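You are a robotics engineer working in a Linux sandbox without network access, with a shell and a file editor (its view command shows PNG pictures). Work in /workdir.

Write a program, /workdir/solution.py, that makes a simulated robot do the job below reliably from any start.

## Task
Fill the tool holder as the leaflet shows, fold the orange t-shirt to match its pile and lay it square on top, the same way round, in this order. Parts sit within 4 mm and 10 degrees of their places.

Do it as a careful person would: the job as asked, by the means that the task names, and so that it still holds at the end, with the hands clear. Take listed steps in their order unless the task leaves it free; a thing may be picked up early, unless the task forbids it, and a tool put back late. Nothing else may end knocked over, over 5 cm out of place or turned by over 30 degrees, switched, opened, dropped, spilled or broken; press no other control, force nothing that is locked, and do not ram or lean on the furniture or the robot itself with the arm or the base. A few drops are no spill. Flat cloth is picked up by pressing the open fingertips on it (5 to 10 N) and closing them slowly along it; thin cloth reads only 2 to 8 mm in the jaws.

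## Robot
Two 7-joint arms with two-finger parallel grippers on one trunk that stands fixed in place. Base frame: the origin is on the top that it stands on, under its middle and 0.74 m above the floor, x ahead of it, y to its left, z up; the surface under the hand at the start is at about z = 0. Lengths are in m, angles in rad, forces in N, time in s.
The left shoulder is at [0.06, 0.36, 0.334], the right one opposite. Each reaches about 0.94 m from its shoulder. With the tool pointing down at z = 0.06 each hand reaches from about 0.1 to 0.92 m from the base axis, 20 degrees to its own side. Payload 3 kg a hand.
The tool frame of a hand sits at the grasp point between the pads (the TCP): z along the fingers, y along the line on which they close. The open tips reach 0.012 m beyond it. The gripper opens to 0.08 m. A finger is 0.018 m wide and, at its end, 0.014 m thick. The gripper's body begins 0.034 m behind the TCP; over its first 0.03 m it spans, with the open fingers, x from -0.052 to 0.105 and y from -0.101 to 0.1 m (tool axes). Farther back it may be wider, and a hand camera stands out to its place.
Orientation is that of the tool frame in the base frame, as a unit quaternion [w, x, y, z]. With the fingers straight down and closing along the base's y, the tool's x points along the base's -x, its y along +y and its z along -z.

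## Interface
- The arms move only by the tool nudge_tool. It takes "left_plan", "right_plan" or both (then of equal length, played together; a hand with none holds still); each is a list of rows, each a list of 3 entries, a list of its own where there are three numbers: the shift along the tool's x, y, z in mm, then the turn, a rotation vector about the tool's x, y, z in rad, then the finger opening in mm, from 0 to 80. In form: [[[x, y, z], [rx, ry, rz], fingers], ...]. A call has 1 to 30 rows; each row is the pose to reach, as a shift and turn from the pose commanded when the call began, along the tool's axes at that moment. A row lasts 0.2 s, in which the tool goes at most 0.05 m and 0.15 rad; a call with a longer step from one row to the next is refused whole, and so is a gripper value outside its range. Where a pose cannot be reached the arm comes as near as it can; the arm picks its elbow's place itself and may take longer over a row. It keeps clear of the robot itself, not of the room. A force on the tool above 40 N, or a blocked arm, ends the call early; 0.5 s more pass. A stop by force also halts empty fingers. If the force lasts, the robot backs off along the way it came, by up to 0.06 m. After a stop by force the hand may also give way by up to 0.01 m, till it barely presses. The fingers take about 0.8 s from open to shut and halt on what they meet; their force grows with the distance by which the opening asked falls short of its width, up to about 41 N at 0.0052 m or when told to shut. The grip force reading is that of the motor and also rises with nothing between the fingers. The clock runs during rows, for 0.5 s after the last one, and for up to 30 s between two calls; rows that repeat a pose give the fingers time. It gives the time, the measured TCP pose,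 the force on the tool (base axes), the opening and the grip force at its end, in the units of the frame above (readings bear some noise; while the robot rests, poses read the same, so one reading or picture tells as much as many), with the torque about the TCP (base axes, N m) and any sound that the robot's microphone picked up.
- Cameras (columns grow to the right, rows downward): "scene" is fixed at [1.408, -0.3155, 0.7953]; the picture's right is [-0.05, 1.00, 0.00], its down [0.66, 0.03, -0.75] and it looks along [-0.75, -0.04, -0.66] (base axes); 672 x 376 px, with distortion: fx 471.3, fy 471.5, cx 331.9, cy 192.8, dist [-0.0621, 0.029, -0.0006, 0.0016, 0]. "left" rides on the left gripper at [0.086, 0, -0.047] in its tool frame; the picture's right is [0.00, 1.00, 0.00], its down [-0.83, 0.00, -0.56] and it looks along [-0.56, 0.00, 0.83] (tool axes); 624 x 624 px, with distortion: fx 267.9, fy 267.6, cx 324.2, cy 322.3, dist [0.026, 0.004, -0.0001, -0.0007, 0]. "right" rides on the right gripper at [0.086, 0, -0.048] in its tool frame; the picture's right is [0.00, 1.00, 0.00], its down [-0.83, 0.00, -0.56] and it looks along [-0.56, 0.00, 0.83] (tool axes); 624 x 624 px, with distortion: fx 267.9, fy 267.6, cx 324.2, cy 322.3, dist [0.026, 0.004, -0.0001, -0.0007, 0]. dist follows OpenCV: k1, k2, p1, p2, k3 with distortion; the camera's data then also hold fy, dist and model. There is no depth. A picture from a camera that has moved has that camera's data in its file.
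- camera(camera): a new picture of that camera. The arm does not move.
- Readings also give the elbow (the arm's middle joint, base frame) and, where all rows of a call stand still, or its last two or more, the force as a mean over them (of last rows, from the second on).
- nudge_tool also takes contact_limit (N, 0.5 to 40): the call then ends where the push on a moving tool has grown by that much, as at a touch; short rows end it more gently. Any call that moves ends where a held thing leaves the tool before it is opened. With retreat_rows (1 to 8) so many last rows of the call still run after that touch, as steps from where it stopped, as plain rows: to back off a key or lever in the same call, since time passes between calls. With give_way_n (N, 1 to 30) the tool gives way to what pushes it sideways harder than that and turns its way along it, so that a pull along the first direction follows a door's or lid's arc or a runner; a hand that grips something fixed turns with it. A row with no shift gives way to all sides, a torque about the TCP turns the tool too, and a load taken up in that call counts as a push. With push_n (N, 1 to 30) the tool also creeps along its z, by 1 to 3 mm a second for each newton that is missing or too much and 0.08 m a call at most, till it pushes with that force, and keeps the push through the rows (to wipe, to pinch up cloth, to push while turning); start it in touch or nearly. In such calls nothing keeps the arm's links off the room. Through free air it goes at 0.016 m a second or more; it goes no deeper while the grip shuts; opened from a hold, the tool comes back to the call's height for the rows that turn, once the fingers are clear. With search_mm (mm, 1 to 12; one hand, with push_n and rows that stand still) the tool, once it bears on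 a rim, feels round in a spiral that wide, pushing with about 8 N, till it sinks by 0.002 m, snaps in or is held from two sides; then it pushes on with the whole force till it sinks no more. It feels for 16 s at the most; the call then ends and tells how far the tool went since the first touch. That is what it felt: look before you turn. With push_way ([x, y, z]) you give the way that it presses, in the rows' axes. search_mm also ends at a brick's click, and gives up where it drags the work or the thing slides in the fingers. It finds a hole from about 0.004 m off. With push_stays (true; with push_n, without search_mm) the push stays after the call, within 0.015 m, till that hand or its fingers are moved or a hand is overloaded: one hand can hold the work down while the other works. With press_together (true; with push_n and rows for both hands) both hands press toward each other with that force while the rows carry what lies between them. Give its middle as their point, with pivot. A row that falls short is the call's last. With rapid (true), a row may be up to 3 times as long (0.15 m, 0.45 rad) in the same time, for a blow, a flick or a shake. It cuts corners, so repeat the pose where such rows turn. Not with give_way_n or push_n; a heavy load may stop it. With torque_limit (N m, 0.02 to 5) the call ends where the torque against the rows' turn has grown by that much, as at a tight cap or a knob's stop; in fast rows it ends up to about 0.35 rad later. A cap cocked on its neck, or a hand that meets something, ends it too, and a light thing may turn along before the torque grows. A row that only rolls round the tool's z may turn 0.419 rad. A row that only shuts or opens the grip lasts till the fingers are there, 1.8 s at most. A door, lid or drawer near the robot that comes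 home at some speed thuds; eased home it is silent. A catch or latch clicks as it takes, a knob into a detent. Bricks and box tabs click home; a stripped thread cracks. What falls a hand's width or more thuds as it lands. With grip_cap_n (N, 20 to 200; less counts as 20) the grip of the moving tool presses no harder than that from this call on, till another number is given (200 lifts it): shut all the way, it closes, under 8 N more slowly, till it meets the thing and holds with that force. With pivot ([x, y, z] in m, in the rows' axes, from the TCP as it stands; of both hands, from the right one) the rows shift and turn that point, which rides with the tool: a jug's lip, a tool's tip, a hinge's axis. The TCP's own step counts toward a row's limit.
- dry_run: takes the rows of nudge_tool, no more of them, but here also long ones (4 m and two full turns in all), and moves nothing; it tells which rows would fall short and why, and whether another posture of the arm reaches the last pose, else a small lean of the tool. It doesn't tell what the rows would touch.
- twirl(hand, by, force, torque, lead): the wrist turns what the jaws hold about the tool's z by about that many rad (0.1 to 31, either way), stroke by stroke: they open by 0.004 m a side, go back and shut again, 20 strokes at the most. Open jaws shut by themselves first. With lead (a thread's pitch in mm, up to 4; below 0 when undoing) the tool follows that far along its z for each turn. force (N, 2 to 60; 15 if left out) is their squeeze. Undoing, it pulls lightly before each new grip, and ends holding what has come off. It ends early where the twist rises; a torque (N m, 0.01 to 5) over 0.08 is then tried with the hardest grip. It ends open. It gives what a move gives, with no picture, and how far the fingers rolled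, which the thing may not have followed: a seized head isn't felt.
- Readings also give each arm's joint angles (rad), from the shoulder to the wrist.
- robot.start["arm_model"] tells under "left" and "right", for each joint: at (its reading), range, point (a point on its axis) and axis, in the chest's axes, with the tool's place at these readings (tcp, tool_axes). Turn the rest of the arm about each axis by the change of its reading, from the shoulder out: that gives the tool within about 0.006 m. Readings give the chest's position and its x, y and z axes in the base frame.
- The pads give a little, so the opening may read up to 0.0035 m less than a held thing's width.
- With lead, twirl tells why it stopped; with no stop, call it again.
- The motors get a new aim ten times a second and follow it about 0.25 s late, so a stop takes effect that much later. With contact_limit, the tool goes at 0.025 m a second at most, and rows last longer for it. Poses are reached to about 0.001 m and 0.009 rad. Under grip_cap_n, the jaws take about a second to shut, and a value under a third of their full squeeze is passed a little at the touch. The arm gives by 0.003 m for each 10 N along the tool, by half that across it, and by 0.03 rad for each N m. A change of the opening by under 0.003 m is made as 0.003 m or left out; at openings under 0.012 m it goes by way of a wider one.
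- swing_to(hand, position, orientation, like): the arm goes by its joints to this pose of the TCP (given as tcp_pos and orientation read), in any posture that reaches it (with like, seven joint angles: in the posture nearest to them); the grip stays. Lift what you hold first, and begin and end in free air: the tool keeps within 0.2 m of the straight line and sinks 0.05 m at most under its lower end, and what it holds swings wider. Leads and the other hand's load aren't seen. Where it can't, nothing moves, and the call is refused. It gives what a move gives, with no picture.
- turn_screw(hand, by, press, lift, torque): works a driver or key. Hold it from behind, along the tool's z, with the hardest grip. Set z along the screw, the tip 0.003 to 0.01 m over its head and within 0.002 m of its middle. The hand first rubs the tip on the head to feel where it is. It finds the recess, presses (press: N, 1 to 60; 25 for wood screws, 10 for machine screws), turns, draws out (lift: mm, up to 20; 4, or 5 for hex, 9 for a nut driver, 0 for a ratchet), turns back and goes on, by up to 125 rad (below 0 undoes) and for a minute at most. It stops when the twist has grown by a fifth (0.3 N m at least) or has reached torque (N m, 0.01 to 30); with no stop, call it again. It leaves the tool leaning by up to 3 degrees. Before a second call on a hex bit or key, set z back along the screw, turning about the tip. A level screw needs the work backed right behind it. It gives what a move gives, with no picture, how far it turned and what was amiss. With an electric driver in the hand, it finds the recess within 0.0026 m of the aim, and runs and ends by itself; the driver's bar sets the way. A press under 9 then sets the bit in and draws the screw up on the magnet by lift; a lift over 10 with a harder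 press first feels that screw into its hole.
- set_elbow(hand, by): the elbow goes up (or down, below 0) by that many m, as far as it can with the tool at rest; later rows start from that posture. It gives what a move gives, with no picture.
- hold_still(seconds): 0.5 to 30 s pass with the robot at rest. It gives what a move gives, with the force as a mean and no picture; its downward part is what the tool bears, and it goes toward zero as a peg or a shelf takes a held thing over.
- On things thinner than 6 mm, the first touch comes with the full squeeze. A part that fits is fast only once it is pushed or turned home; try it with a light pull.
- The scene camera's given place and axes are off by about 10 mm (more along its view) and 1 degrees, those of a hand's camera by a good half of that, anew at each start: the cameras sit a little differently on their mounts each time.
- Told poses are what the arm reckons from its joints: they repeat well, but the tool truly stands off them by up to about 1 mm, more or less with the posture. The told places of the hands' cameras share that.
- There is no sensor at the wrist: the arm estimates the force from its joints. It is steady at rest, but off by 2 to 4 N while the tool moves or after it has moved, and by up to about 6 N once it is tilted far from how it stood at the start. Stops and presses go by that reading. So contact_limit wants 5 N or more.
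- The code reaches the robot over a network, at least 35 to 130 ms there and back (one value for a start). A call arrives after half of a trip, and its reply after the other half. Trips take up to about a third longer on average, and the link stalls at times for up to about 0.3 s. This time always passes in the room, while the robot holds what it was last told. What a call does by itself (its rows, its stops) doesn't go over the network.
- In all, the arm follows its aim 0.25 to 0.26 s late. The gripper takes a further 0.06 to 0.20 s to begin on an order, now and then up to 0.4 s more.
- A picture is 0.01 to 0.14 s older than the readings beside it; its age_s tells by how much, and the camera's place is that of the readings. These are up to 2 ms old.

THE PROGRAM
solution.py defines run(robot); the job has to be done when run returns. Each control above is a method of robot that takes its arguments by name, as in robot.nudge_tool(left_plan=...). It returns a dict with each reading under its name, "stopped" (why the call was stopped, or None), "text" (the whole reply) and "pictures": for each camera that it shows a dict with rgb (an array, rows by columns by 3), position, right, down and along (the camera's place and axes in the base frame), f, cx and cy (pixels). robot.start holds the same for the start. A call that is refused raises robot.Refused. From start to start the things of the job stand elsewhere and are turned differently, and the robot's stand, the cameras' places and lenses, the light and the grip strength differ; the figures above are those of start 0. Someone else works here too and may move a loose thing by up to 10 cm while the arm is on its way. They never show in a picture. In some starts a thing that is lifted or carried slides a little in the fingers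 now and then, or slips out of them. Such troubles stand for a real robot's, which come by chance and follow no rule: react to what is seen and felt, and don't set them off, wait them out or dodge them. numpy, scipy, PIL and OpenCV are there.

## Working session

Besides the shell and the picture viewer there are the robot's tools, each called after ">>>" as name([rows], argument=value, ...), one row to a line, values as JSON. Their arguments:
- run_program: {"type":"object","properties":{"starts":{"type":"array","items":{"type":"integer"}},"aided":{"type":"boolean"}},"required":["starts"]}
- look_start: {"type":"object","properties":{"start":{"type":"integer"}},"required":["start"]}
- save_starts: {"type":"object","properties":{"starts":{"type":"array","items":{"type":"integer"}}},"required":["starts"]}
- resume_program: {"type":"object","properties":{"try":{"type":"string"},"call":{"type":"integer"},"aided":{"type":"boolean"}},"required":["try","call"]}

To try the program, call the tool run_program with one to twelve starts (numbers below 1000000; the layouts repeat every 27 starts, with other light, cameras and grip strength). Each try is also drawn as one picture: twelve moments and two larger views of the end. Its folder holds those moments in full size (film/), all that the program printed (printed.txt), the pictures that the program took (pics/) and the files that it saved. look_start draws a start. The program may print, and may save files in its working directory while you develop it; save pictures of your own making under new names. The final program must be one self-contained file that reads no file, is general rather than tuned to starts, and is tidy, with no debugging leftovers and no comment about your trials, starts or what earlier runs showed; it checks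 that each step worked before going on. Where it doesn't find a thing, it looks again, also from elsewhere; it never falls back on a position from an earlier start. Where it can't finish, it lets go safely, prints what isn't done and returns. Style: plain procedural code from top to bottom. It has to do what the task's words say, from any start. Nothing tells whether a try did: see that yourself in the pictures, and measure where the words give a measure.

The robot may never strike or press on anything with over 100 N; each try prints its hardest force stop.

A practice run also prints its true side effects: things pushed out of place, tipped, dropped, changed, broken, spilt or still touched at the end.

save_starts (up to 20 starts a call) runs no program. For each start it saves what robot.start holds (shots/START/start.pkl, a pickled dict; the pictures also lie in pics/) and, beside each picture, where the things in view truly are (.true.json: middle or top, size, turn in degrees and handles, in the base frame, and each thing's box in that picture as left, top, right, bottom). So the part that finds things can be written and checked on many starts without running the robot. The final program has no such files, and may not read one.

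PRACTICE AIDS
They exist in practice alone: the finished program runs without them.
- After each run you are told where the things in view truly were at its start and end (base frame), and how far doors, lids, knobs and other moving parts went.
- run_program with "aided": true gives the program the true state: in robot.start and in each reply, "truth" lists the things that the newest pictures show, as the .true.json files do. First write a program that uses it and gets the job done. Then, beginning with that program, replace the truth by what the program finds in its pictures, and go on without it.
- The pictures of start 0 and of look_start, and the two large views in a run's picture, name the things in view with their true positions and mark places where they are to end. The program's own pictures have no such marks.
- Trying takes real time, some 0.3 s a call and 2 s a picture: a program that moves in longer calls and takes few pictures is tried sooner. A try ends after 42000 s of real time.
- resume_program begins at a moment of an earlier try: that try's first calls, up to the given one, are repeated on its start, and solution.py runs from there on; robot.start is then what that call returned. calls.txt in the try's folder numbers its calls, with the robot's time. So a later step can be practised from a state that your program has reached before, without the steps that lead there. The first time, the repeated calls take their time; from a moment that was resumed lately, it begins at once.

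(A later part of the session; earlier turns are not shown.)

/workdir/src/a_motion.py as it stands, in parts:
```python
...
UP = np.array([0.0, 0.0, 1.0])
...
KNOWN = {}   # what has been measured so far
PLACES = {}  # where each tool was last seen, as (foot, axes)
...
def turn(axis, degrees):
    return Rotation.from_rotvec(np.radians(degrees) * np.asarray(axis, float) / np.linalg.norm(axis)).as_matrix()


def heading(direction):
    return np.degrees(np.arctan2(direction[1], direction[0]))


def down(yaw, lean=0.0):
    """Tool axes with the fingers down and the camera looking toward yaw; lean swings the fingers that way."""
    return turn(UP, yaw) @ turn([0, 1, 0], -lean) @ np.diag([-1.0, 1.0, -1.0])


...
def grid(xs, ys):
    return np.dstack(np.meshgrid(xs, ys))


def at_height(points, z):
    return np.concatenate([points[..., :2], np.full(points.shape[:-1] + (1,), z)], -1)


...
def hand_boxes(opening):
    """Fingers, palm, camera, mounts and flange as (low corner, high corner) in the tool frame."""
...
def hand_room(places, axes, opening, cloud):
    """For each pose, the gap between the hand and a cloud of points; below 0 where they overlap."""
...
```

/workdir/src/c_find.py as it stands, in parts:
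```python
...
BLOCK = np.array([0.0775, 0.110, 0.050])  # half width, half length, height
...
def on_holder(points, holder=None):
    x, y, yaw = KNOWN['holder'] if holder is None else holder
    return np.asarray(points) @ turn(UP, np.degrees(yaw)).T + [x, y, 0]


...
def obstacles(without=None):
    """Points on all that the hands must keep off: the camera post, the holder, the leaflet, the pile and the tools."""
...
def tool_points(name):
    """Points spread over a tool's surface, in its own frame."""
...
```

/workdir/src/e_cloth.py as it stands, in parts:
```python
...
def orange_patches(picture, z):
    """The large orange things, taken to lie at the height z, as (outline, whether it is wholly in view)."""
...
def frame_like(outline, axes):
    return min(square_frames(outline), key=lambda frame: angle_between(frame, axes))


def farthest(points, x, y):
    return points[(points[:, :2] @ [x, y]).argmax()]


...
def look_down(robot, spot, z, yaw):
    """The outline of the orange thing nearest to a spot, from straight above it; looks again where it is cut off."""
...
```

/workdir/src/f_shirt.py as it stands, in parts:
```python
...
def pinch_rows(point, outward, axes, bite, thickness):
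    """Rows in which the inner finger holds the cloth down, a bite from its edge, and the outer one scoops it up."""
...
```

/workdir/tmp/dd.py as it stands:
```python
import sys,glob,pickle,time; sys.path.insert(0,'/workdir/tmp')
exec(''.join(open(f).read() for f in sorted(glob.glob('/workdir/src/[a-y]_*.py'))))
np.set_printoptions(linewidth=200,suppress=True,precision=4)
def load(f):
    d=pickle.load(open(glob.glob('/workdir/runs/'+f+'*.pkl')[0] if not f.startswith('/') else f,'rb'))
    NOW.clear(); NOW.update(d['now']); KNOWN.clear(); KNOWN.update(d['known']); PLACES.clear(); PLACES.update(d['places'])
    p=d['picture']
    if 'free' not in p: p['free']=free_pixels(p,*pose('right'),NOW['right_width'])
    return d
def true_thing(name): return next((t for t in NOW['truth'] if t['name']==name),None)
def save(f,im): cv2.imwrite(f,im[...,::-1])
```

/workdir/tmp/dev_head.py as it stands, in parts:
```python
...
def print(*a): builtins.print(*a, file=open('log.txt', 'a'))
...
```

```bash
cd /workdir; for s in 64 67 68 73; do echo == $s; awk '{t=$2-p; p=$2; printf "%s%s(%.1f) ", $1, substr($4,1,1), t; if ($4=="camera") print ""}' runs/061_start$s/calls.txt; done
```

```text
== 64
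1n(2.8) 2s(2.5) 3n(0.8) 4c(0.4) 
5s(3.0) 6n(0.8) 7c(0.5) 
8s(3.0) 9n(0.9) 10c(0.4) 
11s(3.0) 12n(0.9) 13c(0.4) 
14n(1.2) 15s(2.6) 16s(2.5) 17n(0.8) 18c(0.4) 
19s(12.0) 20s(3.0) 21n(0.9) 22n(1.4) 23c(0.4) 
24n(1.1) 25n(2.4) 26n(0.8) 27n(0.9) 28n(0.8) 29n(1.3) 30n(1.0) 31n(2.2) 32s(2.5) 33s(2.4) 34n(1.3) 35n(0.8) 36n(0.9) 37n(0.8) 38n(1.4) 39n(1.1) 40n(7.1) 41n(1.3) 42n(1.0) 43n(1.3) 44n(1.2) 45s(2.3) 46n(0.8) 47c(0.4) 
48s(8.3) 49n(1.6) 50n(1.3) 51c(0.4) 
52n(1.0) 53n(2.5) 54n(0.8) 55n(0.8) 56n(0.9) 57n(1.2) 58n(1.1) 59n(2.3) 60s(2.8) 61s(2.7) 62n(1.4) 63n(0.8) 64n(0.9) 65n(0.8) 66n(3.1) 67n(1.1) 68n(1.0) 69n(1.2) 70n(1.5) 71s(2.6) 72n(0.8) 73c(0.5) 
74s(4.8) 75s(3.1) 76n(0.8) 77n(1.3) 78c(0.4) 
79n(1.1) 80n(2.6) 81n(0.8) 82n(0.9) 83n(0.8) 84n(1.1) 85n(1.0) 86n(2.3) 87s(2.7) 88s(2.7) 89n(1.5) 90n(0.8) 91n(0.8) 92n(2.3) 93n(1.2) 94n(1.1) 95n(1.2) 96n(1.1) 97s(2.3) 98n(1.2) 99n(1.1) 100n(3.0) 101n(1.4) 102n(1.3) 103n(1.0) 104n(1.3) 105s(3.0) 106n(0.8) 107n(1.1) 108n(3.2) 109n(1.5) 110n(1.5) 111n(1.0) 112n(1.3) 113n(1.2) 114s(2.8) 115n(0.9) 116c(0.4) 
117s(5.0) 118n(0.8) 119n(1.7) 120c(0.4) 
121n(1.0) 122n(2.6) 123n(0.9) 124n(0.8) 125n(0.8) 126n(1.6) 127n(1.2) 128n(1.7) 129s(2.7) 130n(1.3) 131n(0.8) 132n(2.8) 133n(1.1) 134n(1.0) 135n(1.2) 136n(1.3) 137s(3.2) 138n(0.8) 139c(0.4) 
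140s(4.1) 141n(0.8) 142n(1.0) 143c(0.5) 
144n(1.0) 145n(2.4) 146n(0.9) 147n(1.7) 148n(1.0) 149n(1.8) 150s(1.8) 151n(1.3) 152n(0.8) 153n(0.9) 154n(0.8) 155n(1.4) 156n(4.3) 157n(1.2) 158n(1.0) 159n(1.3) 160n(1.5) 161n(0.9) 162s(1.9) 163n(1.0) 164n(2.9) 165n(1.2) 166n(1.5) 167s(3.2) 168n(0.8) 169c(0.5) 
170s(4.1) 171n(0.8) 172n(1.1) 173c(0.4) 
174n(1.0) 175n(2.4) 176n(0.9) 177n(0.8) 178n(0.9) 179n(1.5) 180n(1.0) 181n(1.7) 182s(2.3) 183s(2.3) 184s(2.2) 185s(2.3) 186n(1.1) 187n(0.8) 188n(1.6) 189n(1.3) 190n(1.0) 191n(1.3) 192n(1.6) 193s(1.3) 194n(0.9) 195n(2.7) 196n(1.3) 197n(1.6) 198s(2.9) 199s(3.0) 200n(0.8) 201c(0.4) 
202s(2.1) 203n(0.8) 204c(0.4) 
205n(0.9) 206s(2.1) 207n(0.8) 208s(2.6) 209n(0.9) 210c(0.4) 
211n(0.9) 212s(2.6) 213n(0.8) 214c(0.4) 
215n(1.5) 216s(2.3) 217n(0.8) 218n(1.2) 219s(2.6) 220n(0.9) 221n(3.4) 222n(3.4) 223n(2.2) 224d(0.2) 225n(2.8) 226n(1.1) 227s(2.8) 228n(0.8) 229s(2.1) 230n(0.8) 231c(0.5) 
232n(1.2) 233s(2.0) 234n(1.0) 235n(1.2) 236s(3.7) 237n(0.8) 238n(4.4) 239n(3.5) 240d(0.1) 241n(7.6) 242n(1.0) 243s(2.9) 244n(0.8) 245s(2.0) 246n(0.8) 247c(0.4) 
248n(0.9) 249s(2.4) 250n(0.8) 251n(0.9) 252n(1.9) 253n(2.1) 254n(1.0) 255n(0.8) 256s(2.3) 257n(0.9) 258c(0.4) 
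259n(1.3) 260s(2.7) 261s(2.8) 262n(0.8) 263n(1.2) 264s(3.9) 265n(0.9) 266n(3.7) 267n(4.7) 268d(0.1) 269n(7.5) 270n(1.0) 271s(2.5) 272n(0.9) 273s(3.1) 274n(0.9) 275c(0.4) 
276n(0.9) 277s(2.4) 278n(0.9) 279c(0.4) 
280n(0.9) 281s(2.0) 282n(0.8) 283n(0.9) 284n(2.0) 285n(6.6) 286n(1.5) 287n(1.0) 288n(0.8) 289s(2.6) 290s(2.4) 291n(0.9) 292c(0.4) 
293n(1.1) 294s(2.5) 295n(0.8) 296n(1.3) 297s(2.7) 298n(0.8) 299n(5.0) 300d(0.1) 301n(5.5) 302d(0.1) 303n(2.8) 304n(2.1) 305d(0.1) 306n(2.9) 307n(1.6) 308n(1.0) 309s(2.3) 310n(0.9) 311s(2.1) 312n(0.8) 313c(0.5) 
== 67
1n(3.0) 2s(1.9) 3n(0.8) 4c(0.3) 
5s(2.9) 6n(0.8) 7c(0.4) 
8s(2.9) 9n(0.8) 10c(0.3) 
11s(3.0) 12n(0.8) 13c(0.3) 
14n(1.2) 15s(2.4) 16s(2.4) 17n(0.8) 18c(0.3) 
19s(12.0) 20s(2.8) 21n(0.8) 22n(1.4) 23c(0.3) 
24n(0.9) 25n(2.4) 26n(0.8) 27n(0.7) 28n(0.8) 29n(0.9) 30n(1.2) 31n(2.1) 32s(2.5) 33s(2.4) 34n(1.2) 35n(0.7) 36n(0.8) 37n(0.7) 38n(2.8) 39n(0.9) 40n(1.0) 41n(1.1) 42n(1.2) 43s(2.5) 44n(0.8) 45c(0.3) 
46s(6.3) 47n(0.7) 48n(1.2) 49c(0.3) 
50n(0.9) 51n(2.4) 52n(0.7) 53n(0.8) 54n(0.8) 55n(1.1) 56n(1.0) 57n(0.8) 58s(1.9) 59n(1.5) 60n(0.8) 61n(0.7) 62n(1.4) 63n(0.9) 64n(1.2) 65n(1.2) 66n(1.3) 67s(1.9) 68n(0.7) 69c(0.4) 
70s(8.2) 71n(0.7) 72n(1.2) 73c(0.3) 
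74n(0.9) 75n(2.4) 76n(0.8) 77n(0.9) 78n(1.2) 79n(2.0) 80s(2.7) 81s(2.5) 82n(1.1) 83n(0.8) 84n(0.7) 85n(0.8) 86n(3.0) 87n(1.0) 88n(0.9) 89n(1.2) 90n(1.2) 91s(2.3) 92n(0.8) 93c(0.4) 
94s(5.7) 95s(2.9) 96n(0.8) 97n(1.1) 98c(0.4) 
99n(1.0) 100n(2.3) 101n(0.8) 102n(1.1) 103n(1.2) 104n(1.8) 105s(2.6) 106s(2.5) 107n(1.0) 108n(0.7) 109n(0.8) 110n(2.3) 111n(1.0) 112n(1.0) 113n(1.1) 114n(1.1) 115s(2.0) 116n(1.1) 117n(1.0) 118n(2.9) 119n(1.4) 120n(1.4) 121n(0.9) 122n(1.1) 123s(3.0) 124n(0.8) 125n(0.9) 126n(3.2) 127n(1.3) 128n(1.0) 129n(0.9) 130n(1.2) 131n(1.2) 132s(2.7) 133n(0.7) 134c(0.4) 
135s(4.3) 136n(0.8) 137n(1.2) 138c(0.3) 
139n(1.0) 140n(2.3) 141n(0.9) 142n(1.1) 143n(1.2) 144n(1.6) 145s(2.1) 146n(1.2) 147n(0.7) 148n(0.8) 149n(0.7) 150n(2.6) 151n(1.2) 152n(0.9) 153n(1.2) 154n(1.1) 155s(2.3) 156n(0.8) 157c(0.3) 
158s(3.9) 159n(0.8) 160n(0.9) 161c(0.4) 
162n(1.1) 163n(2.4) 164n(0.7) 165n(0.8) 166n(0.7) 167n(1.5) 168n(1.1) 169n(1.7) 170s(2.1) 171n(1.1) 172n(0.8) 173n(0.7) 174n(0.8) 175n(1.3) 176n(4.2) 177n(1.4) 178n(1.0) 179n(1.1) 180n(1.7) 181n(0.8) 182s(1.7) 183n(1.1) 184n(2.8) 185n(1.0) 186n(1.5) 187s(3.1) 188n(0.8) 189c(0.3) 
190s(2.7) 191n(0.8) 192n(0.9) 193c(0.4) 
194n(0.9) 195n(2.4) 196n(0.7) 197n(0.8) 198n(0.7) 199n(1.7) 200n(1.2) 201n(1.4) 202s(3.4) 203n(1.0) 204n(0.7) 205n(0.8) 206n(1.5) 207n(1.5) 208n(1.0) 209n(1.1) 210n(1.6) 211n(0.8) 212s(2.2) 213s(2.1) 214s(2.2) 215s(2.2) 216n(1.0) 217n(2.8) 218n(1.2) 219n(1.5) 220s(2.7) 221s(2.7) 222n(0.8) 223c(0.3) 
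224s(2.0) 225n(1.5) 226c(0.3) 
227n(1.6) 228s(2.1) 229n(0.7) 230s(2.5) 231n(0.7) 232c(0.4) 
233n(0.7) 234s(2.5) 235n(0.8) 236c(0.3) 
237n(1.2) 238s(2.2) 239n(0.7) 240n(1.2) 241s(2.5) 242n(0.7) 243n(4.4) 244n(3.4) 245n(2.1) 246d(0.1) 247n(2.7) 248n(0.8) 249s(2.6) 250n(0.8) 251s(1.8) 252n(0.7) 253c(0.4) 
254n(1.2) 255s(2.0) 256n(0.9) 257n(1.2) 258s(3.5) 259n(0.8) 260n(1.5) 261n(1.4) 262n(1.0) 263n(0.9) 264n(1.6) 265n(1.3) 266n(1.0) 267n(1.0) 268n(4.3) 269n(3.4) 270d(0.0) 271n(7.4) 272n(0.9) 273s(2.8) 274n(0.8) 275s(1.8) 276n(0.8) 277c(0.3) 
278n(0.8) 279s(2.3) 280n(0.9) 281n(0.7) 282n(1.7) 283n(1.8) 284n(0.9) 285n(0.8) 286s(2.2) 287n(0.8) 288c(0.3) 
289n(1.2) 290s(2.7) 291s(2.6) 292n(0.8) 293n(1.1) 294s(3.8) 295n(0.8) 296n(4.3) 297n(5.1) 298d(0.1) 299n(2.9) 300n(1.0) 301s(2.3) 302n(0.8) 303s(3.1) 304n(0.8) 305c(0.3) 
306n(0.8) 307s(2.3) 308n(0.8) 309c(0.3) 
310n(0.8) 311s(2.0) 312n(0.8) 313n(0.7) 314n(2.0) 315n(6.5) 316n(1.4) 317n(1.1) 318n(0.7) 319s(2.5) 320s(2.5) 321n(0.8) 322c(0.4) 
323n(0.9) 324s(2.4) 325n(0.8) 326n(1.1) 327s(3.3) 328n(0.8) 329n(4.3) 330d(0.1) 331n(6.1) 332d(0.0) 333n(7.4) 334n(2.0) 335d(0.0) 336n(2.8) 337n(1.5) 338n(1.0) 339s(2.2) 340n(0.8) 341s(1.9) 342n(0.7) 343c(0.4) 
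== 68
1n(3.1) 2s(2.2) 3n(0.8) 4c(0.4) 
5s(2.8) 6n(0.7) 7c(0.3) 
8s(3.0) 9n(0.7) 10c(0.4) 
11s(2.9) 12n(0.8) 13c(0.3) 
14n(1.2) 15s(2.4) 16s(2.4) 17n(0.7) 18c(0.4) 
19s(12.7) 20s(2.9) 21n(0.8) 22n(1.5) 23c(0.4) 
24n(0.8) 25n(2.4) 26n(0.7) 27n(1.2) 28n(1.0) 29n(2.1) 30s(2.5) 31s(2.4) 32n(1.2) 33n(0.7) 34n(0.7) 35n(0.8) 36n(1.3) 37n(1.0) 38n(7.8) 39n(1.0) 40n(1.3) 41n(1.1) 42n(1.2) 43s(2.5) 44n(0.7) 45c(0.4) 
46s(8.8) 47s(2.9) 48n(0.7) 49n(1.2) 50c(0.3) 
51n(0.9) 52n(2.4) 53n(0.7) 54n(0.7) 55n(1.0) 56n(1.1) 57n(2.0) 58s(2.5) 59s(2.5) 60n(1.1) 61n(0.8) 62n(2.7) 63n(1.4) 64n(0.9) 65n(1.2) 66n(1.1) 67s(2.4) 68n(0.7) 69c(0.4) 
70s(6.0) 71s(2.8) 72n(0.8) 73n(1.1) 74c(0.4) 
75n(0.9) 76n(2.3) 77n(0.8) 78n(1.1) 79n(1.1) 80n(1.8) 81s(2.6) 82s(2.4) 83n(1.0) 84n(0.9) 85n(0.8) 86n(0.7) 87n(2.4) 88n(0.9) 89n(1.0) 90n(1.1) 91n(1.3) 92s(2.4) 93n(1.1) 94n(0.9) 95n(3.0) 96n(1.3) 97n(1.0) 98n(0.9) 99n(1.1) 100s(3.0) 101n(0.7) 102n(1.0) 103n(3.1) 104n(1.4) 105n(0.9) 106n(0.9) 107n(1.2) 108n(1.1) 109s(2.8) 110n(0.7) 111c(0.3) 
112s(4.7) 113n(0.7) 114n(1.2) 115c(0.3) 
116n(1.1) 117n(2.3) 118n(0.8) 119n(0.7) 120n(1.6) 121n(1.3) 122n(0.9) 123n(1.1) 124n(1.3) 125n(1.0) 126s(2.9) 127n(0.7) 128c(0.4) 
129s(4.1) 130n(0.7) 131n(1.1) 132c(0.4) 
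133n(0.9) 134n(2.3) 135n(0.8) 136n(0.7) 137n(1.5) 138n(0.9) 139n(1.9) 140s(2.4) 141n(0.9) 142n(0.8) 143n(0.7) 144n(2.7) 145n(1.0) 146n(0.9) 147n(1.2) 148n(1.1) 149s(2.3) 150n(0.7) 151c(0.3) 
152s(3.6) 153s(2.2) 154n(0.8) 155n(0.9) 156c(0.4) 
157n(0.9) 158n(2.3) 159n(0.7) 160n(1.7) 161n(1.1) 162n(1.5) 163s(2.1) 164n(1.3) 165n(0.7) 166n(1.4) 167n(4.1) 168n(1.0) 169n(1.1) 170n(1.1) 171n(1.5) 172n(1.0) 173s(3.3) 174s(3.3) 175n(1.1) 176n(2.7) 177n(0.9) 178n(1.6) 179s(3.1) 180n(0.7) 181c(0.4) 
182s(4.1) 183n(0.8) 184n(0.9) 185c(0.4) 
186n(0.9) 187n(2.3) 188n(0.8) 189n(1.4) 190n(0.9) 191n(1.6) 192s(1.8) 193n(1.0) 194n(0.7) 195n(0.8) 196n(1.5) 197n(1.0) 198n(0.9) 199n(1.1) 200n(1.6) 201n(0.8) 202s(2.2) 203s(2.1) 204s(2.2) 205s(2.2) 206n(0.9) 207n(2.7) 208n(1.0) 209n(1.5) 210s(2.7) 211s(2.7) 212n(0.7) 213c(0.4) 
214s(1.9) 215n(0.7) 216c(0.4) 
217n(0.7) 218s(2.1) 219n(0.8) 220s(2.5) 221n(0.8) 222c(0.3) 
223n(0.8) 224s(2.5) 225n(0.7) 226c(0.4) 
227n(1.1) 228s(2.2) 229n(0.8) 230n(1.1) 231s(2.6) 232n(0.8) 233n(4.3) 234n(3.4) 235n(2.1) 236d(0.0) 237n(2.8) 238n(0.9) 239s(2.7) 240n(0.8) 241s(1.9) 242n(0.8) 243c(0.3) 
244n(1.7) 245s(1.8) 246n(1.0) 247n(1.1) 248s(4.0) 249n(0.8) 250n(2.8) 251n(1.3) 252n(1.0) 253n(0.9) 254n(1.9) 255n(1.4) 256n(1.1) 257n(1.0) 258n(1.9) 259n(1.7) 260n(1.3) 261n(1.1) 262s(3.4) 263n(0.8) 264s(1.8) 265n(0.8) 266c(0.3) 
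267s(0.9) 268n(0.8) 269c(0.3) 
270n(1.2) 271s(1.9) 272n(0.9) 273n(1.0) 274s(3.6) 275n(0.9) 276n(2.8) 277n(1.2) 278n(1.0) 279n(0.9) 280n(1.6) 281n(1.6) 282n(1.0) 283n(0.9) 284n(1.7) 285n(1.4) 286n(1.5) 287n(1.1) 288s(3.4) 289n(0.8) 290s(2.0) 291n(0.7) 292c(0.3) 
293s(1.0) 294n(0.7) 295c(0.4) 
296n(1.1) 297s(1.9) 298n(0.9) 299n(1.0) 300s(3.6) 301n(0.8) 302n(1.5) 303n(1.3) 304n(1.0) 305n(0.9) 306n(4.4) 307n(3.3) 308d(0.1) 309n(7.3) 310n(1.0) 311s(2.7) 312n(0.8) 313s(1.9) 314n(0.7) 315c(0.4) 
316n(0.8) 317s(2.3) 318n(0.7) 319n(0.7) 320n(1.9) 321n(1.7) 322n(1.0) 323n(0.7) 324s(2.2) 325n(0.8) 326c(0.3) 
327n(1.2) 328s(2.6) 329s(2.6) 330n(0.8) 331n(1.1) 332s(3.8) 333n(0.7) 334n(4.3) 335n(4.7) 336d(0.1) 337n(2.9) 338n(0.9) 339s(2.3) 340n(0.8) 341s(3.0) 342n(0.8) 343c(0.3) 
344n(0.8) 345s(2.3) 346n(0.8) 347c(0.3) 
348n(0.8) 349s(1.9) 350n(0.7) 351n(0.8) 352n(1.9) 353n(6.6) 354n(1.3) 355n(1.0) 356n(0.7) 357s(2.6) 358s(2.4) 359n(0.7) 360c(0.3) 
361n(1.2) 362s(2.6) 363n(0.8) 364n(1.1) 365s(2.5) 366n(0.8) 367n(4.4) 368n(0.7) 369d(0.0) 370n(7.4) 371n(0.7) 372d(0.1) 373n(2.7) 374n(1.0) 375s(2.5) 376n(0.7) 377s(2.5) 378n(0.8) 379c(0.3) 
380n(1.0) 381s(2.6) 382n(0.7) 383n(1.0) 384s(2.3) 385n(0.7) 386n(4.4) 387d(0.1) 388n(5.1) 389d(0.1) 390n(7.3) 391n(2.0) 392d(0.0) 393n(2.7) 394n(1.6) 395n(0.9) 396s(2.2) 397n(0.9) 398s(2.1) 399n(0.8) 400c(0.3) 
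== 73
1n(3.4) 2s(2.6) 3n(0.8) 4c(0.5) 
5s(2.9) 6n(0.9) 7c(0.4) 
8s(3.1) 9n(0.8) 10c(0.5) 
11s(3.0) 12n(0.9) 13c(0.4) 
14n(1.4) 15s(2.6) 16s(2.5) 17n(0.8) 18c(0.5) 
19s(12.6) 20s(3.1) 21n(0.9) 22n(1.3) 23c(0.4) 
24n(1.1) 25n(2.5) 26n(0.8) 27n(1.0) 28n(0.8) 29n(1.3) 30n(1.2) 31n(2.2) 32s(2.7) 33s(2.7) 34n(1.3) 35n(0.8) 36n(0.9) 37n(0.8) 38n(1.5) 39n(1.2) 40n(20.4) 41n(1.5) 42n(1.5) 43n(1.2) 44n(1.7) 45s(2.6) 46n(0.8) 47c(0.5) 
48s(7.7) 49s(2.9) 50n(0.9) 51n(1.2) 52c(0.5) 
53n(1.0) 54n(2.5) 55n(0.8) 56n(0.9) 57n(0.9) 58n(1.0) 59n(1.1) 60n(1.8) 61n(1.0) 62n(1.3) 63n(1.3) 64n(1.2) 65s(3.1) 66s(3.0) 67n(0.8) 68c(0.5) 
69s(7.0) 70n(0.8) 71n(2.2) 72c(0.5) 
73n(1.0) 74n(2.5) 75n(0.8) 76n(1.3) 77n(1.2) 78n(0.9) 79n(1.0) 80s(1.5) 81n(1.1) 82n(0.8) 83n(0.9) 84n(0.8) 85n(1.3) 86n(1.1) 87n(1.0) 88n(1.3) 89n(1.4) 90s(2.1) 91n(0.9) 92c(0.5) 
93s(8.5) 94n(0.8) 95n(1.5) 96c(0.4) 
97n(1.0) 98n(2.5) 99n(0.9) 100n(1.2) 101n(1.1) 102n(2.1) 103s(2.8) 104s(2.7) 105n(1.2) 106n(0.9) 107n(0.8) 108n(0.9) 109n(2.6) 110n(1.1) 111n(1.1) 112n(1.2) 113n(1.5) 114s(2.6) 115n(0.9) 116c(0.5) 
117s(4.9) 118s(3.2) 119n(0.8) 120n(1.3) 121c(0.4) 
122n(1.1) 123n(2.4) 124n(0.9) 125n(1.2) 126n(1.1) 127n(2.1) 128s(2.8) 129s(2.9) 130n(1.3) 131n(0.8) 132n(0.9) 133n(0.9) 134n(2.3) 135n(1.2) 136n(1.1) 137n(1.3) 138n(1.0) 139s(2.7) 140n(1.0) 141n(1.1) 142n(3.3) 143n(1.4) 144n(1.3) 145n(1.1) 146n(1.2) 147s(3.1) 148n(0.9) 149n(1.1) 150n(3.2) 151n(1.9) 152n(1.3) 153n(1.0) 154n(1.3) 155n(1.2) 156s(3.0) 157n(0.9) 158c(0.5) 
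159s(4.5) 160n(0.9) 161n(1.2) 162c(0.5) 
163n(1.0) 164n(2.7) 165n(0.8) 166n(1.6) 167n(1.1) 168n(1.9) 169s(2.4) 170n(1.1) 171n(0.8) 172n(0.9) 173n(2.9) 174n(1.0) 175n(1.1) 176n(1.4) 177n(1.1) 178s(2.3) 179n(0.9) 180c(0.5) 
181s(3.9) 182n(0.8) 183n(1.1) 184c(0.4) 
185n(1.2) 186n(2.4) 187n(0.9) 188n(0.8) 189n(0.9) 190n(1.7) 191n(1.3) 192n(1.8) 193s(1.9) 194n(1.2) 195n(0.9) 196n(1.5) 197n(4.2) 198n(1.1) 199n(1.0) 200n(1.3) 201n(1.6) 202n(0.9) 203s(1.9) 204n(1.1) 205n(2.9) 206n(1.3) 207n(1.7) 208s(3.2) 209n(0.9) 210c(0.4) 
211s(4.5) 212n(0.8) 213n(1.1) 214c(0.4) 
215n(1.1) 216n(2.6) 217n(0.9) 218n(0.9) 219n(1.7) 220n(1.1) 221n(1.5) 222s(2.5) 223s(2.4) 224s(2.5) 225s(2.4) 226n(1.1) 227n(0.8) 228n(0.9) 229n(0.8) 230n(1.7) 231n(1.3) 232n(1.0) 233n(1.3) 234n(1.6) 235s(1.0) 236n(0.9) 237n(2.9) 238n(1.2) 239n(1.7) 240s(2.9) 241s(2.8) 242n(0.9) 243c(0.4) 
244s(2.1) 245n(0.8) 246c(0.5) 
247n(0.9) 248s(2.2) 249n(0.9) 250s(2.6) 251n(0.9) 252c(0.4) 
253n(0.9) 254s(2.7) 255n(0.8) 256c(0.5) 
257n(1.3) 258s(2.2) 259n(0.9) 260n(1.3) 261s(2.6) 262n(0.9) 263n(4.5) 264n(3.4) 265n(2.3) 266d(0.1) 267n(2.9) 268n(1.0) 269s(2.8) 270n(0.8) 271s(2.0) 272n(0.8) 273c(0.6) 
274n(1.4) 275s(2.1) 276n(1.1) 277n(1.2) 278s(3.5) 279n(0.9) 280n(2.0) 281n(1.4) 282n(1.1) 283n(1.1) 284n(4.4) 285n(3.5) 286d(0.2) 287n(2.9) 288n(1.1) 289s(2.9) 290n(0.8) 291s(1.9) 292n(0.9) 293c(0.4) 
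294n(0.9) 295s(2.5) 296n(0.8) 297n(0.9) 298n(1.9) 299n(2.1) 300n(1.1) 301n(0.8) 302s(2.4) 303n(0.9) 304c(0.4) 
305n(1.3) 306s(2.8) 307s(2.8) 308n(0.8) 309n(1.3) 310s(3.9) 311n(0.9) 312n(4.4) 313n(4.7) 314d(0.2) 315n(3.7) 316n(1.1) 317s(2.5) 318n(0.9) 319s(3.1) 320n(0.9) 321c(0.4) 
322n(0.9) 323s(2.4) 324n(0.9) 325c(0.5) 
326n(0.9) 327s(2.0) 328n(0.9) 329n(0.8) 330n(2.1) 331n(6.6) 332n(1.3) 333n(1.1) 334n(0.8) 335s(2.6) 336s(2.5) 337n(0.9) 338c(0.4) 
339n(1.5) 340s(2.6) 341n(0.8) 342n(1.3) 343s(2.5) 344n(0.8) 345n(4.5) 346d(0.2) 347n(5.5) 348d(0.1) 349n(2.9) 350n(2.0) 351d(0.2) 352n(3.1) 353n(1.6) 354n(1.1) 355s(2.2) 356n(0.9) 357s(2.1) 358n(0.9) 359c(0.4) 
```

```bash
cd /workdir; ls runs/062_start64/*.pkl | tail -22; cat > tmp/t_stop.py <<'E'
from sv import *
for run,f in (('062_start64','26_'),):
    d=load(run+'/'+f)
    k=pickle.load(open(glob.glob(f'/workdir/runs/{run}/state_281*')[0],'rb'))['known']; KNOWN.update(k)
    origin,axes,outline=KNOWN['_shirt']; side=-1
    corners = {'left': farthest(outline, 1, side) - [0.015, 0, 0], 'right': farthest(outline[outline[:, 0] < 0.28], 0, side) + [0.006, 0, 0]}
    print(KNOWN['holder'], on_holder([[-.0775,.11,.05],[.0775,.11,.05]]))
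    for part in (1,.7):
        rows=pinch_rows(origin+axes@corners['right'],side*axes[:,1],axes@down(0,-15),0.025,0.003*part)
        for p,a,o in rows: print(p,round(o), hand_room(p[None],a,o,obstacles()))
E
cd tmp; python3 t_stop.py; python3 - <<'E'
import cv2,numpy as np
a=cv2.imread('/workdir/runs/061_start68/film/09_427s.png'); print(a.shape)
cv2.imwrite('/workdir/tmp/o.png',cv2.resize(a,None,fx=2.4,fy=2.4,interpolation=cv2.INTER_CUBIC))
E
```

```text
runs/062_start64/19_pick_up.pkl
runs/062_start64/20_look_round.pkl
runs/062_start64/21_pick_up.pkl
runs/062_start64/22_look_round.pkl
runs/062_start64/23_find_shirts.pkl
runs/062_start64/24_look_down.pkl
runs/062_start64/25_look_down.pkl
runs/062_start64/26_look_down.pkl
runs/062_start64/27_look_down.pkl
runs/062_start64/28_look_down.pkl
runs/062_start64/29_look_down.pkl
runs/062_start64/30_look_down.pkl
runs/062_start64/31_look_down.pkl
runs/062_start64/32_look_down.pkl
runs/062_start64/state_260_measure_pile.pkl
runs/062_start64/state_264_measure_shirt.pkl
runs/062_start64/state_281_measure_shirt.pkl
runs/062_start64/state_301_measure_shirt.pkl
runs/062_start64/state_312_measure_shirt.pkl
runs/062_start64/state_330_measure_shirt.pkl
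runs/062_start64/state_334_measure_pile.pkl
runs/062_start64/state_347_measure_shirt.pkl
[ 0.7093 -0.4909  0.801 ] [[ 0.5764 -0.4699  0.05  ]
 [ 0.6843 -0.3586  0.05  ]]
[ 0.4948 -0.411   0.0639] 37 [0.0052]
[ 0.4948 -0.411   0.0419] 37 [0.0001]
[ 0.4948 -0.411   0.0279] 37 [-0.0086]
[ 0.4948 -0.411   0.0219] 37 [-0.0082]
[ 0.4948 -0.411   0.0189] 37 [-0.008]
[ 0.4948 -0.411   0.0169] 37 [-0.0078]
[ 0.4948 -0.411   0.0154] 37 [-0.0078]
[ 0.4948 -0.411   0.0139] 37 [-0.0092]
[ 0.4948 -0.411   0.0139] 37 [-0.0092]
[ 0.4932 -0.4094  0.0137] 32 [-0.0096]
[ 0.4915 -0.4078  0.0135] 28 [-0.0099]
[ 0.4898 -0.4062  0.0136] 23 [-0.0101]
[ 0.4882 -0.4046  0.0137] 19 [-0.0101]
[ 0.4865 -0.4031  0.0139] 14 [-0.0093]
[ 0.4848 -0.4015  0.0141] 9 [-0.0074]
[ 0.4832 -0.3999  0.0142] 5 [-0.0063]
[ 0.4815 -0.3983  0.0144] 0 [-0.0077]
[ 0.4815 -0.3983  0.0144] 0 [-0.0077]
[ 0.4815 -0.3983  0.0144] 0 [-0.0077]
[ 0.4948 -0.411   0.0631] 37 [0.0048]
[ 0.4948 -0.411   0.0411] 37 [0.0008]
[ 0.4948 -0.411   0.0271] 37 [-0.0102]
[ 0.4948 -0.411   0.0211] 37 [-0.0094]
[ 0.4948 -0.411   0.0181] 37 [-0.0086]
[ 0.4948 -0.411   0.0161] 37 [-0.0081]
[ 0.4948 -0.411   0.0146] 37 [-0.0086]
[ 0.4948 -0.411   0.0131] 37 [-0.0101]
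[ 0.4948 -0.411   0.0131] 37 [-0.0101]
[ 0.4932 -0.4094  0.013 ] 32 [-0.0103]
[ 0.4915 -0.4078  0.0129] 28 [-0.0105]
[ 0.4898 -0.4063  0.0129] 23 [-0.0106]
[ 0.4882 -0.4047  0.013 ] 19 [-0.0102]
[ 0.4865 -0.4031  0.0132] 14 [-0.0079]
[ 0.4848 -0.4015  0.0133] 9 [-0.0067]
[ 0.4832 -0.3999  0.0134] 5 [-0.0068]
[ 0.4815 -0.3983  0.0135] 0 [-0.0091]
[ 0.4815 -0.3983  0.0135] 0 [-0.0091]
[ 0.4815 -0.3983  0.0135] 0 [-0.0091]
(400, 640, 3)
```

View /workdir/tmp/o.png

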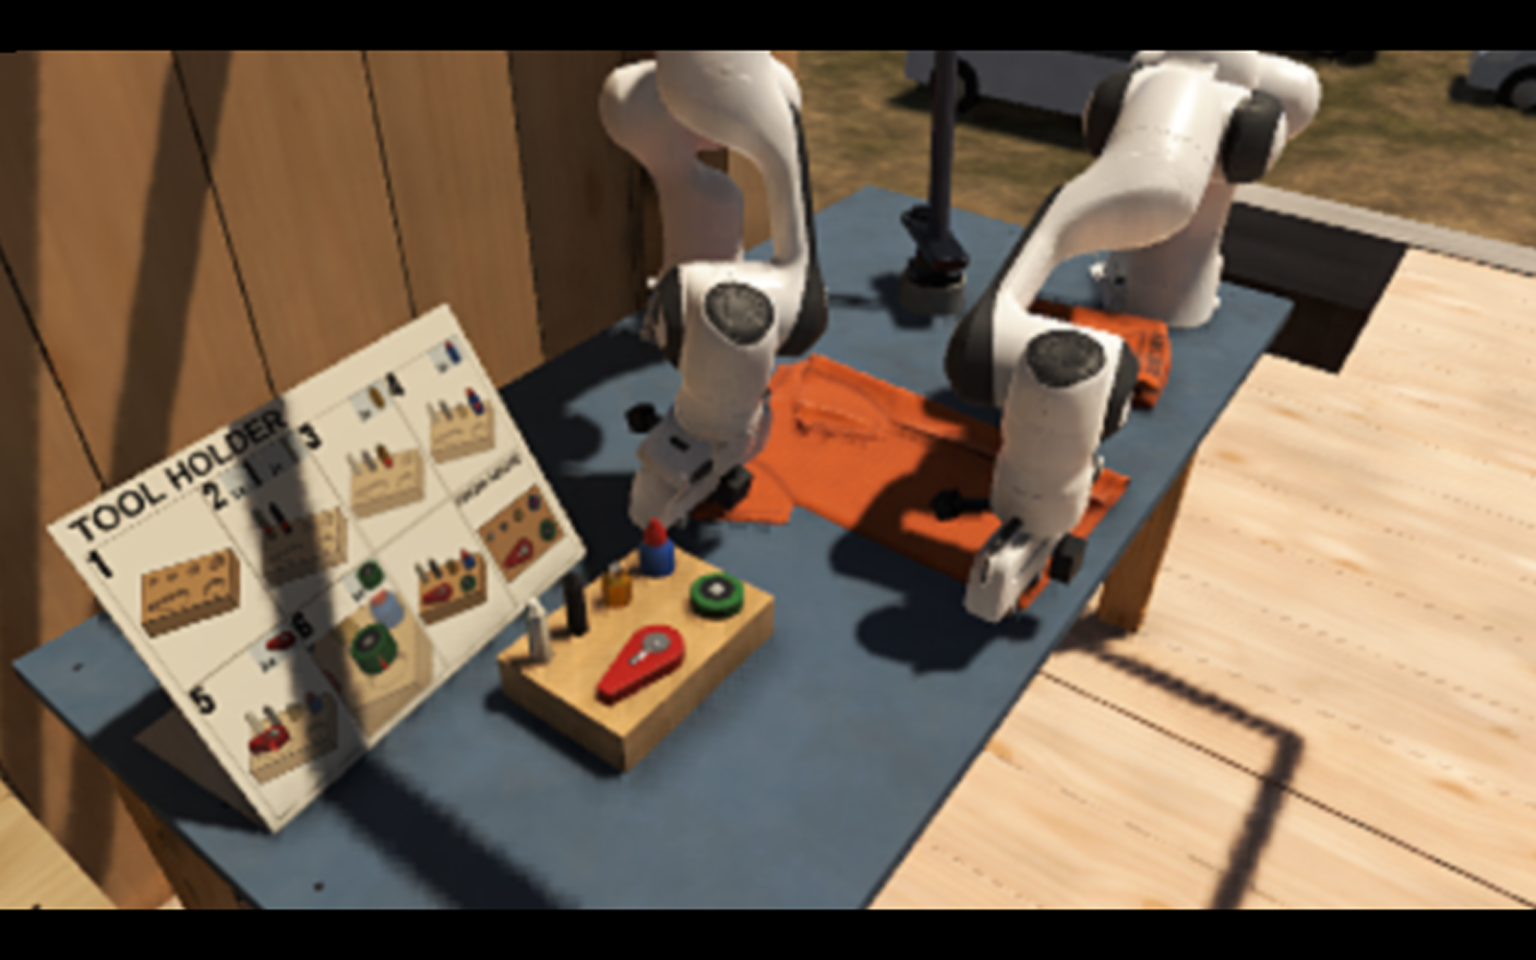

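```bash
cd /workdir/tmp; cat > t_stop.py <<'E'
from sv import *
import re
for run in sorted(glob.glob('/workdir/runs/062_*'))+sorted(glob.glob('/workdir/runs/060_*')):
    fs=sorted(glob.glob(run+'/*look_down.pkl'))
    d=load(fs[2]); p=d['picture']
    patches=orange_patches(p,0.004); outline=max((o for o,_ in patches),key=area)
    axes=frame_like(outline,turn(UP,45)); collar = at_height(farthest(outline @ axes, -1, 0.15) + farthest(outline @ axes, -1, -0.15), 0) / 2
    origin=axes@collar; outline=outline@axes-collar; side=-1
    corners = {'left': farthest(outline, 1, side) - [0.015, 0, 0], 'right': farthest(outline[outline[:, 0] < 0.28], 0, side) + [0.006, 0, 0]}
    rows=pinch_rows(origin+axes@corners['right'],side*axes[:,1],axes@down(0,-15),0.025,0.003)
    pl,a,o=rows[7]
    top=on_holder(at_height(grid(np.linspace(-1, 1, 79), np.linspace(-1, 1, 111)).reshape(-1, 2), 1.0) * BLOCK)
    out=[]
    for cloud in (top, np.vstack([tool_points(n)@ax.T+f for n,(f,ax) in PLACES.items()])):
        local=(cloud-pl)@a
        g=[np.maximum(lo-local,local-hi).max(1) for lo,hi in hand_boxes(o)]
        k=np.argmin([x.min() for x in g]); out+=[k,round(g[k].min(),4),local[g[k].argmin()]]
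    print(run[-11:],pl,round(heading(axes[:,0])),KNOWN['holder'],*out)
E
python3 t_stop.py; grep -n "turn_in_flap" ../runs/062_start6[78]/log.txt | cut -c1-260 | grep -v "set_fingers\|swing"
```

```text
062_start64 [ 0.4948 -0.411   0.0139] 46 [ 0.7093 -0.4909  0.801 ] 6 -0.0053 [-0.0021 -0.0967 -0.0456] 6 0.01 [-0.0291 -0.112  -0.0795]
062_start67 [ 0.4891 -0.409   0.0139] 44 [ 0.709  -0.4931  0.7848] 6 -0.0004 [-0.0194 -0.1016 -0.0506] 6 0.0144 [-0.0352 -0.1164 -0.0815]
062_start68 [ 0.4916 -0.4101  0.0139] 45 [ 0.7086 -0.4936  0.7863] 6 -0.0024 [-0.0183 -0.0996 -0.0502] 6 0.0127 [-0.032  -0.1147 -0.0805]
062_start73 [ 0.4912 -0.4109  0.0139] 44 [ 0.7085 -0.4919  0.7881] 6 -0.0041 [-0.0151 -0.0979 -0.0492] 6 0.0116 [-0.0294 -0.1136 -0.0797]
062_start74 [ 0.4875 -0.412   0.0139] 44 [ 0.7093 -0.4932  0.7849] 6 -0.0014 [-0.0178 -0.1006 -0.0501] 6 0.0141 [-0.0342 -0.1161 -0.0811]
060_start54 [ 0.489  -0.4094  0.0139] 45 [ 0.7089 -0.4935  0.7868] 6 -0.0001 [-0.0202 -0.1019 -0.0509] 6 0.0149 [-0.034  -0.1169 -0.0812]
060_start55 [ 0.4911 -0.4154  0.0139] 44 [ 0.7088 -0.4935  0.7862] 6 -0.0061 [-0.0143 -0.0959 -0.0488] 6 0.0115 [-0.0325 -0.1116 -0.0803]
060_start58 [ 0.4878 -0.4181  0.0139] 44 [ 0.709  -0.4931  0.7841] 6 -0.0046 [-0.0164 -0.0956 -0.0494] 6 0.0128 [-0.0338 -0.1135 -0.0808]
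060_start59 [ 0.4905 -0.4145  0.0139] 44 [ 0.7099 -0.4933  0.7834] 6 -0.0049 [-0.0161 -0.0971 -0.0494] 6 0.0132 [-0.034  -0.1152 -0.0865]
060_start60 [ 0.5147 -0.3711  0.0139] 44 [ 0.7439 -0.4586  0.7844] 6 0.0084 [-0.0293 -0.1104 -0.0539] 6 0.0233 [-0.0393 -0.1253 -0.0832]
060_start63 [ 0.4918 -0.4083  0.0139] 45 [ 0.709  -0.4936  0.7846] 6 -0.0013 [-0.0179 -0.1007 -0.0501] 6 0.0137 [-0.0316 -0.1157 -0.0804]
060_start66 [ 0.4895 -0.4108  0.0139] 44 [ 0.7083 -0.4937  0.7878] 6 -0.0019 [-0.0173 -0.1001 -0.0499] 6 0.0138 [-0.0297 -0.1158 -0.0799]
060_start71 [ 0.4847 -0.4094  0.0139] 44 [ 0.7087 -0.4946  0.7816] 6 0.0025 [-0.0233 -0.1045 -0.0519] 6 0.0181 [-0.0339 -0.1201 -0.0814]
060_start72 [ 0.4883 -0.4116  0.0139] 44 [ 0.7089 -0.4933  0.7854] 6 -0.002 [-0.0171 -0.1    -0.0499] 6 0.0133 [-0.0336 -0.1153 -0.0809]
060_start92 [ 0.4932 -0.4072  0.0139] 46 [ 0.709  -0.4929  0.7901] 6 -0.0012 [-0.0009 -0.1008 -0.0456] 6 0.0142 [-0.0279 -0.1162 -0.0795]
../runs/062_start67/log.txt:259:254 364.1 fold_side:1189>turn_in_flap:1161>pinch_edges:1105>travel:259>move:211 | r [0.1472, -0.0735, 0.0643] F[0.7, -0.6, -1.3] w0.0371
../runs/062_start67/log.txt:262:257 368.7 fold_side:1189>turn_in_flap:1161>pinch_edges:1105>travel:259>move:211 | l [0.4694, 0.1046, 0.0621] F[-2.3, -1.2, 1.9] w0.0374
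../runs/062_start67/log.txt:263:258 371.8 fold_side:1189>turn_in_flap:1161>pinch_edges:1107 | l [0.4736, 0.1001, 0.0141] F[-1.2, -1.4, 2.4] w0.0172 | r [0.1516, -0.076, 0.0157] F[0.4, -1.9, 0.1] w0.0152
../runs/062_start67/log.txt:265:259 373.1 fold_side:1189>turn_in_flap:1161>pinch_edges:1111>release:1085>go:1076 | l [0.4727, 0.1006, 0.0637] F[-1.1, -0.7, 0.3] w0.0452 | r [0.1509, -0.0762, 0.0658] F[0.2, -0.5, -0.9] w0.0449
../runs/062_start67/log.txt:268:262 379.4 fold_side:1189>turn_in_flap:1161>pinch_edges:1107 | l [0.4825, 0.0908, 0.0143] F[-2.3, 0.4, 7.8] w0.0023 | r [0.1614, -0.0844, 0.0159] F[-1.8, 0.5, 12.3] w0.0027
../runs/062_start67/log.txt:269:263 382.8 fold_side:1189>turn_in_flap:1168 | l [0.5572, 0.0164, 0.0211] F[-0.9, -0.6, 1.1] w0.0023 | r [0.3673, -0.2904, 0.0214] F[-0.3, -0.6, -0.2] w0.0027
../runs/062_start67/log.txt:270:264 385.0 fold_side:1189>turn_in_flap:1172>go:1076 | l [0.51, 0.0626, 0.0245] F[-0.1, -1.8, -1.1] w0.0023 | r [0.3207, -0.2434, 0.0279] F[1.0, -0.2, -0.7] w0.0027
../runs/062_start67/log.txt:271:266 392.4 fold_side:1189>turn_in_flap:1174>stroke_out:1137 | l [0.5204, 0.0523, 0.0841] F[-1.7, -0.6, -0.1] w0.0745 | r [0.3315, -0.2542, 0.0877] F[-0.6, -1.6, -1.8] w0.0749
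../runs/062_start67/log.txt:281:275 404.1 fold_side:1189>turn_in_flap:1161>pinch_edges:1105>travel:259>move:211 | r [0.4891, -0.4082, 0.0635] F[0.5, -0.3, -0.4] w0.0367
../runs/062_start67/log.txt:284:278 409.5 fold_side:1189>turn_in_flap:1161>pinch_edges:1105>travel:259>move:211 | l [0.6699, -0.0905, 0.0622] F[0.1, -0.2, -1.0] w0.0367
../runs/062_start67/log.txt:285:279 413.9 fold_side:1189>turn_in_flap:1161>pinch_edges:1107 | l [0.6563, -0.079, 0.0145] F[-0.6, -2.3, 2.4] w0.0027 | r [0.4768, -0.3967, 0.0159] F[0.8, -2.2, 3.3] w0.0023
../runs/062_start67/log.txt:286:280 417.2 fold_side:1189>turn_in_flap:1168 | l [0.5886, -0.0082, 0.0219] F[-0.2, -1.4, 1.8] w0.0027 | r [0.2792, -0.193, 0.0299] F[-0.2, -1.1, -1.7] w0.0023
../runs/062_start67/log.txt:287:282 420.1 fold_side:1189>turn_in_flap:1174>stroke_out:1137 | l [0.5767, 0.0025, 0.0807] F[-1.6, -0.4, -0.7] w0.0749 | r [0.2685, -0.1828, 0.0903] F[0.3, -0.9, -2.5] w0.0753
../runs/062_start68/log.txt:223:218 330.7 fold_side:1189>turn_in_flap:1161>pinch_edges:1105>travel:259>move:211 | r [0.1491, -0.0723, 0.0644] F[-0.2, -2.3, -0.6] w0.0377
../runs/062_start68/log.txt:226:221 335.0 fold_side:1189>turn_in_flap:1161>pinch_edges:1105>travel:259>move:211 | l [0.4684, 0.1049, 0.0622] F[-0.3, -0.4, 0.1] w0.0371
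../runs/062_start68/log.txt:227:222 339.4 fold_side:1189>turn_in_flap:1161>pinch_edges:1107 | l [0.4826, 0.0917, 0.0142] F[-2.5, 0.9, 6.5] w0.0052 | r [0.1612, -0.0846, 0.0159] F[-2.5, 1.5, 6.2] w0.002
../runs/062_start68/log.txt:228:223 342.7 fold_side:1189>turn_in_flap:1168 | l [0.5559, 0.0179, 0.0219] F[-1.6, -0.9, 0.7] w0.0052 | r [0.3648, -0.2897, 0.024] F[0.1, 0.9, -0.7] w0.002
../runs/062_start68/log.txt:229:224 344.9 fold_side:1189>turn_in_flap:1172>go:1076 | l [0.5097, 0.0649, 0.0241] F[0.3, -0.4, -0.7] w0.0052 | r [0.3187, -0.2409, 0.0264] F[-1.9, 1.0, -1.8] w0.002
../runs/062_start68/log.txt:230:226 348.0 fold_side:1189>turn_in_flap:1174>stroke_out:1137 | l [0.5205, 0.0545, 0.0843] F[0.1, -1.3, -1.1] w0.0751 | r [0.3286, -0.252, 0.0862] F[-0.1, 0.5, -1.0] w0.0751
../runs/062_start68/log.txt:240:235 359.2 fold_side:1189>turn_in_flap:1161>pinch_edges:1105>travel:259>move:211 | r [0.4916, -0.4096, 0.0634] F[-0.6, -0.4, -0.5] w0.0374
../runs/062_start68/log.txt:243:238 364.7 fold_side:1189>turn_in_flap:1161>pinch_edges:1105>travel:259>move:211 | l [0.6681, -0.0903, 0.0629] F[-0.4, 0.3, 0.4] w0.0371
../runs/062_start68/log.txt:244:239 369.0 fold_side:1189>turn_in_flap:1161>pinch_edges:1107 | l [0.6543, -0.0787, 0.0145] F[1.2, -1.9, 3.5] w0.0052 | r [0.4809, -0.3973, 0.0156] F[-1.1, -1.9, 4.7] w0.0029
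../runs/062_start68/log.txt:245:240 372.4 fold_side:1189>turn_in_flap:1168 | l [0.5823, -0.0058, 0.022] F[-0.5, -0.4, 0.3] w0.0049 | r [0.2764, -0.195, 0.0309] F[-1.0, -0.4, 1.0] w0.0026
../runs/062_start68/log.txt:246:242 375.2 fold_side:1189>turn_in_flap:1174>stroke_out:1137 | l [0.5716, 0.0051, 0.0816] F[0.6, -1.1, -0.6] w0.0751 | r [0.2661, -0.1848, 0.0916] F[-0.6, -0.3, -1.3] w0.0748
```

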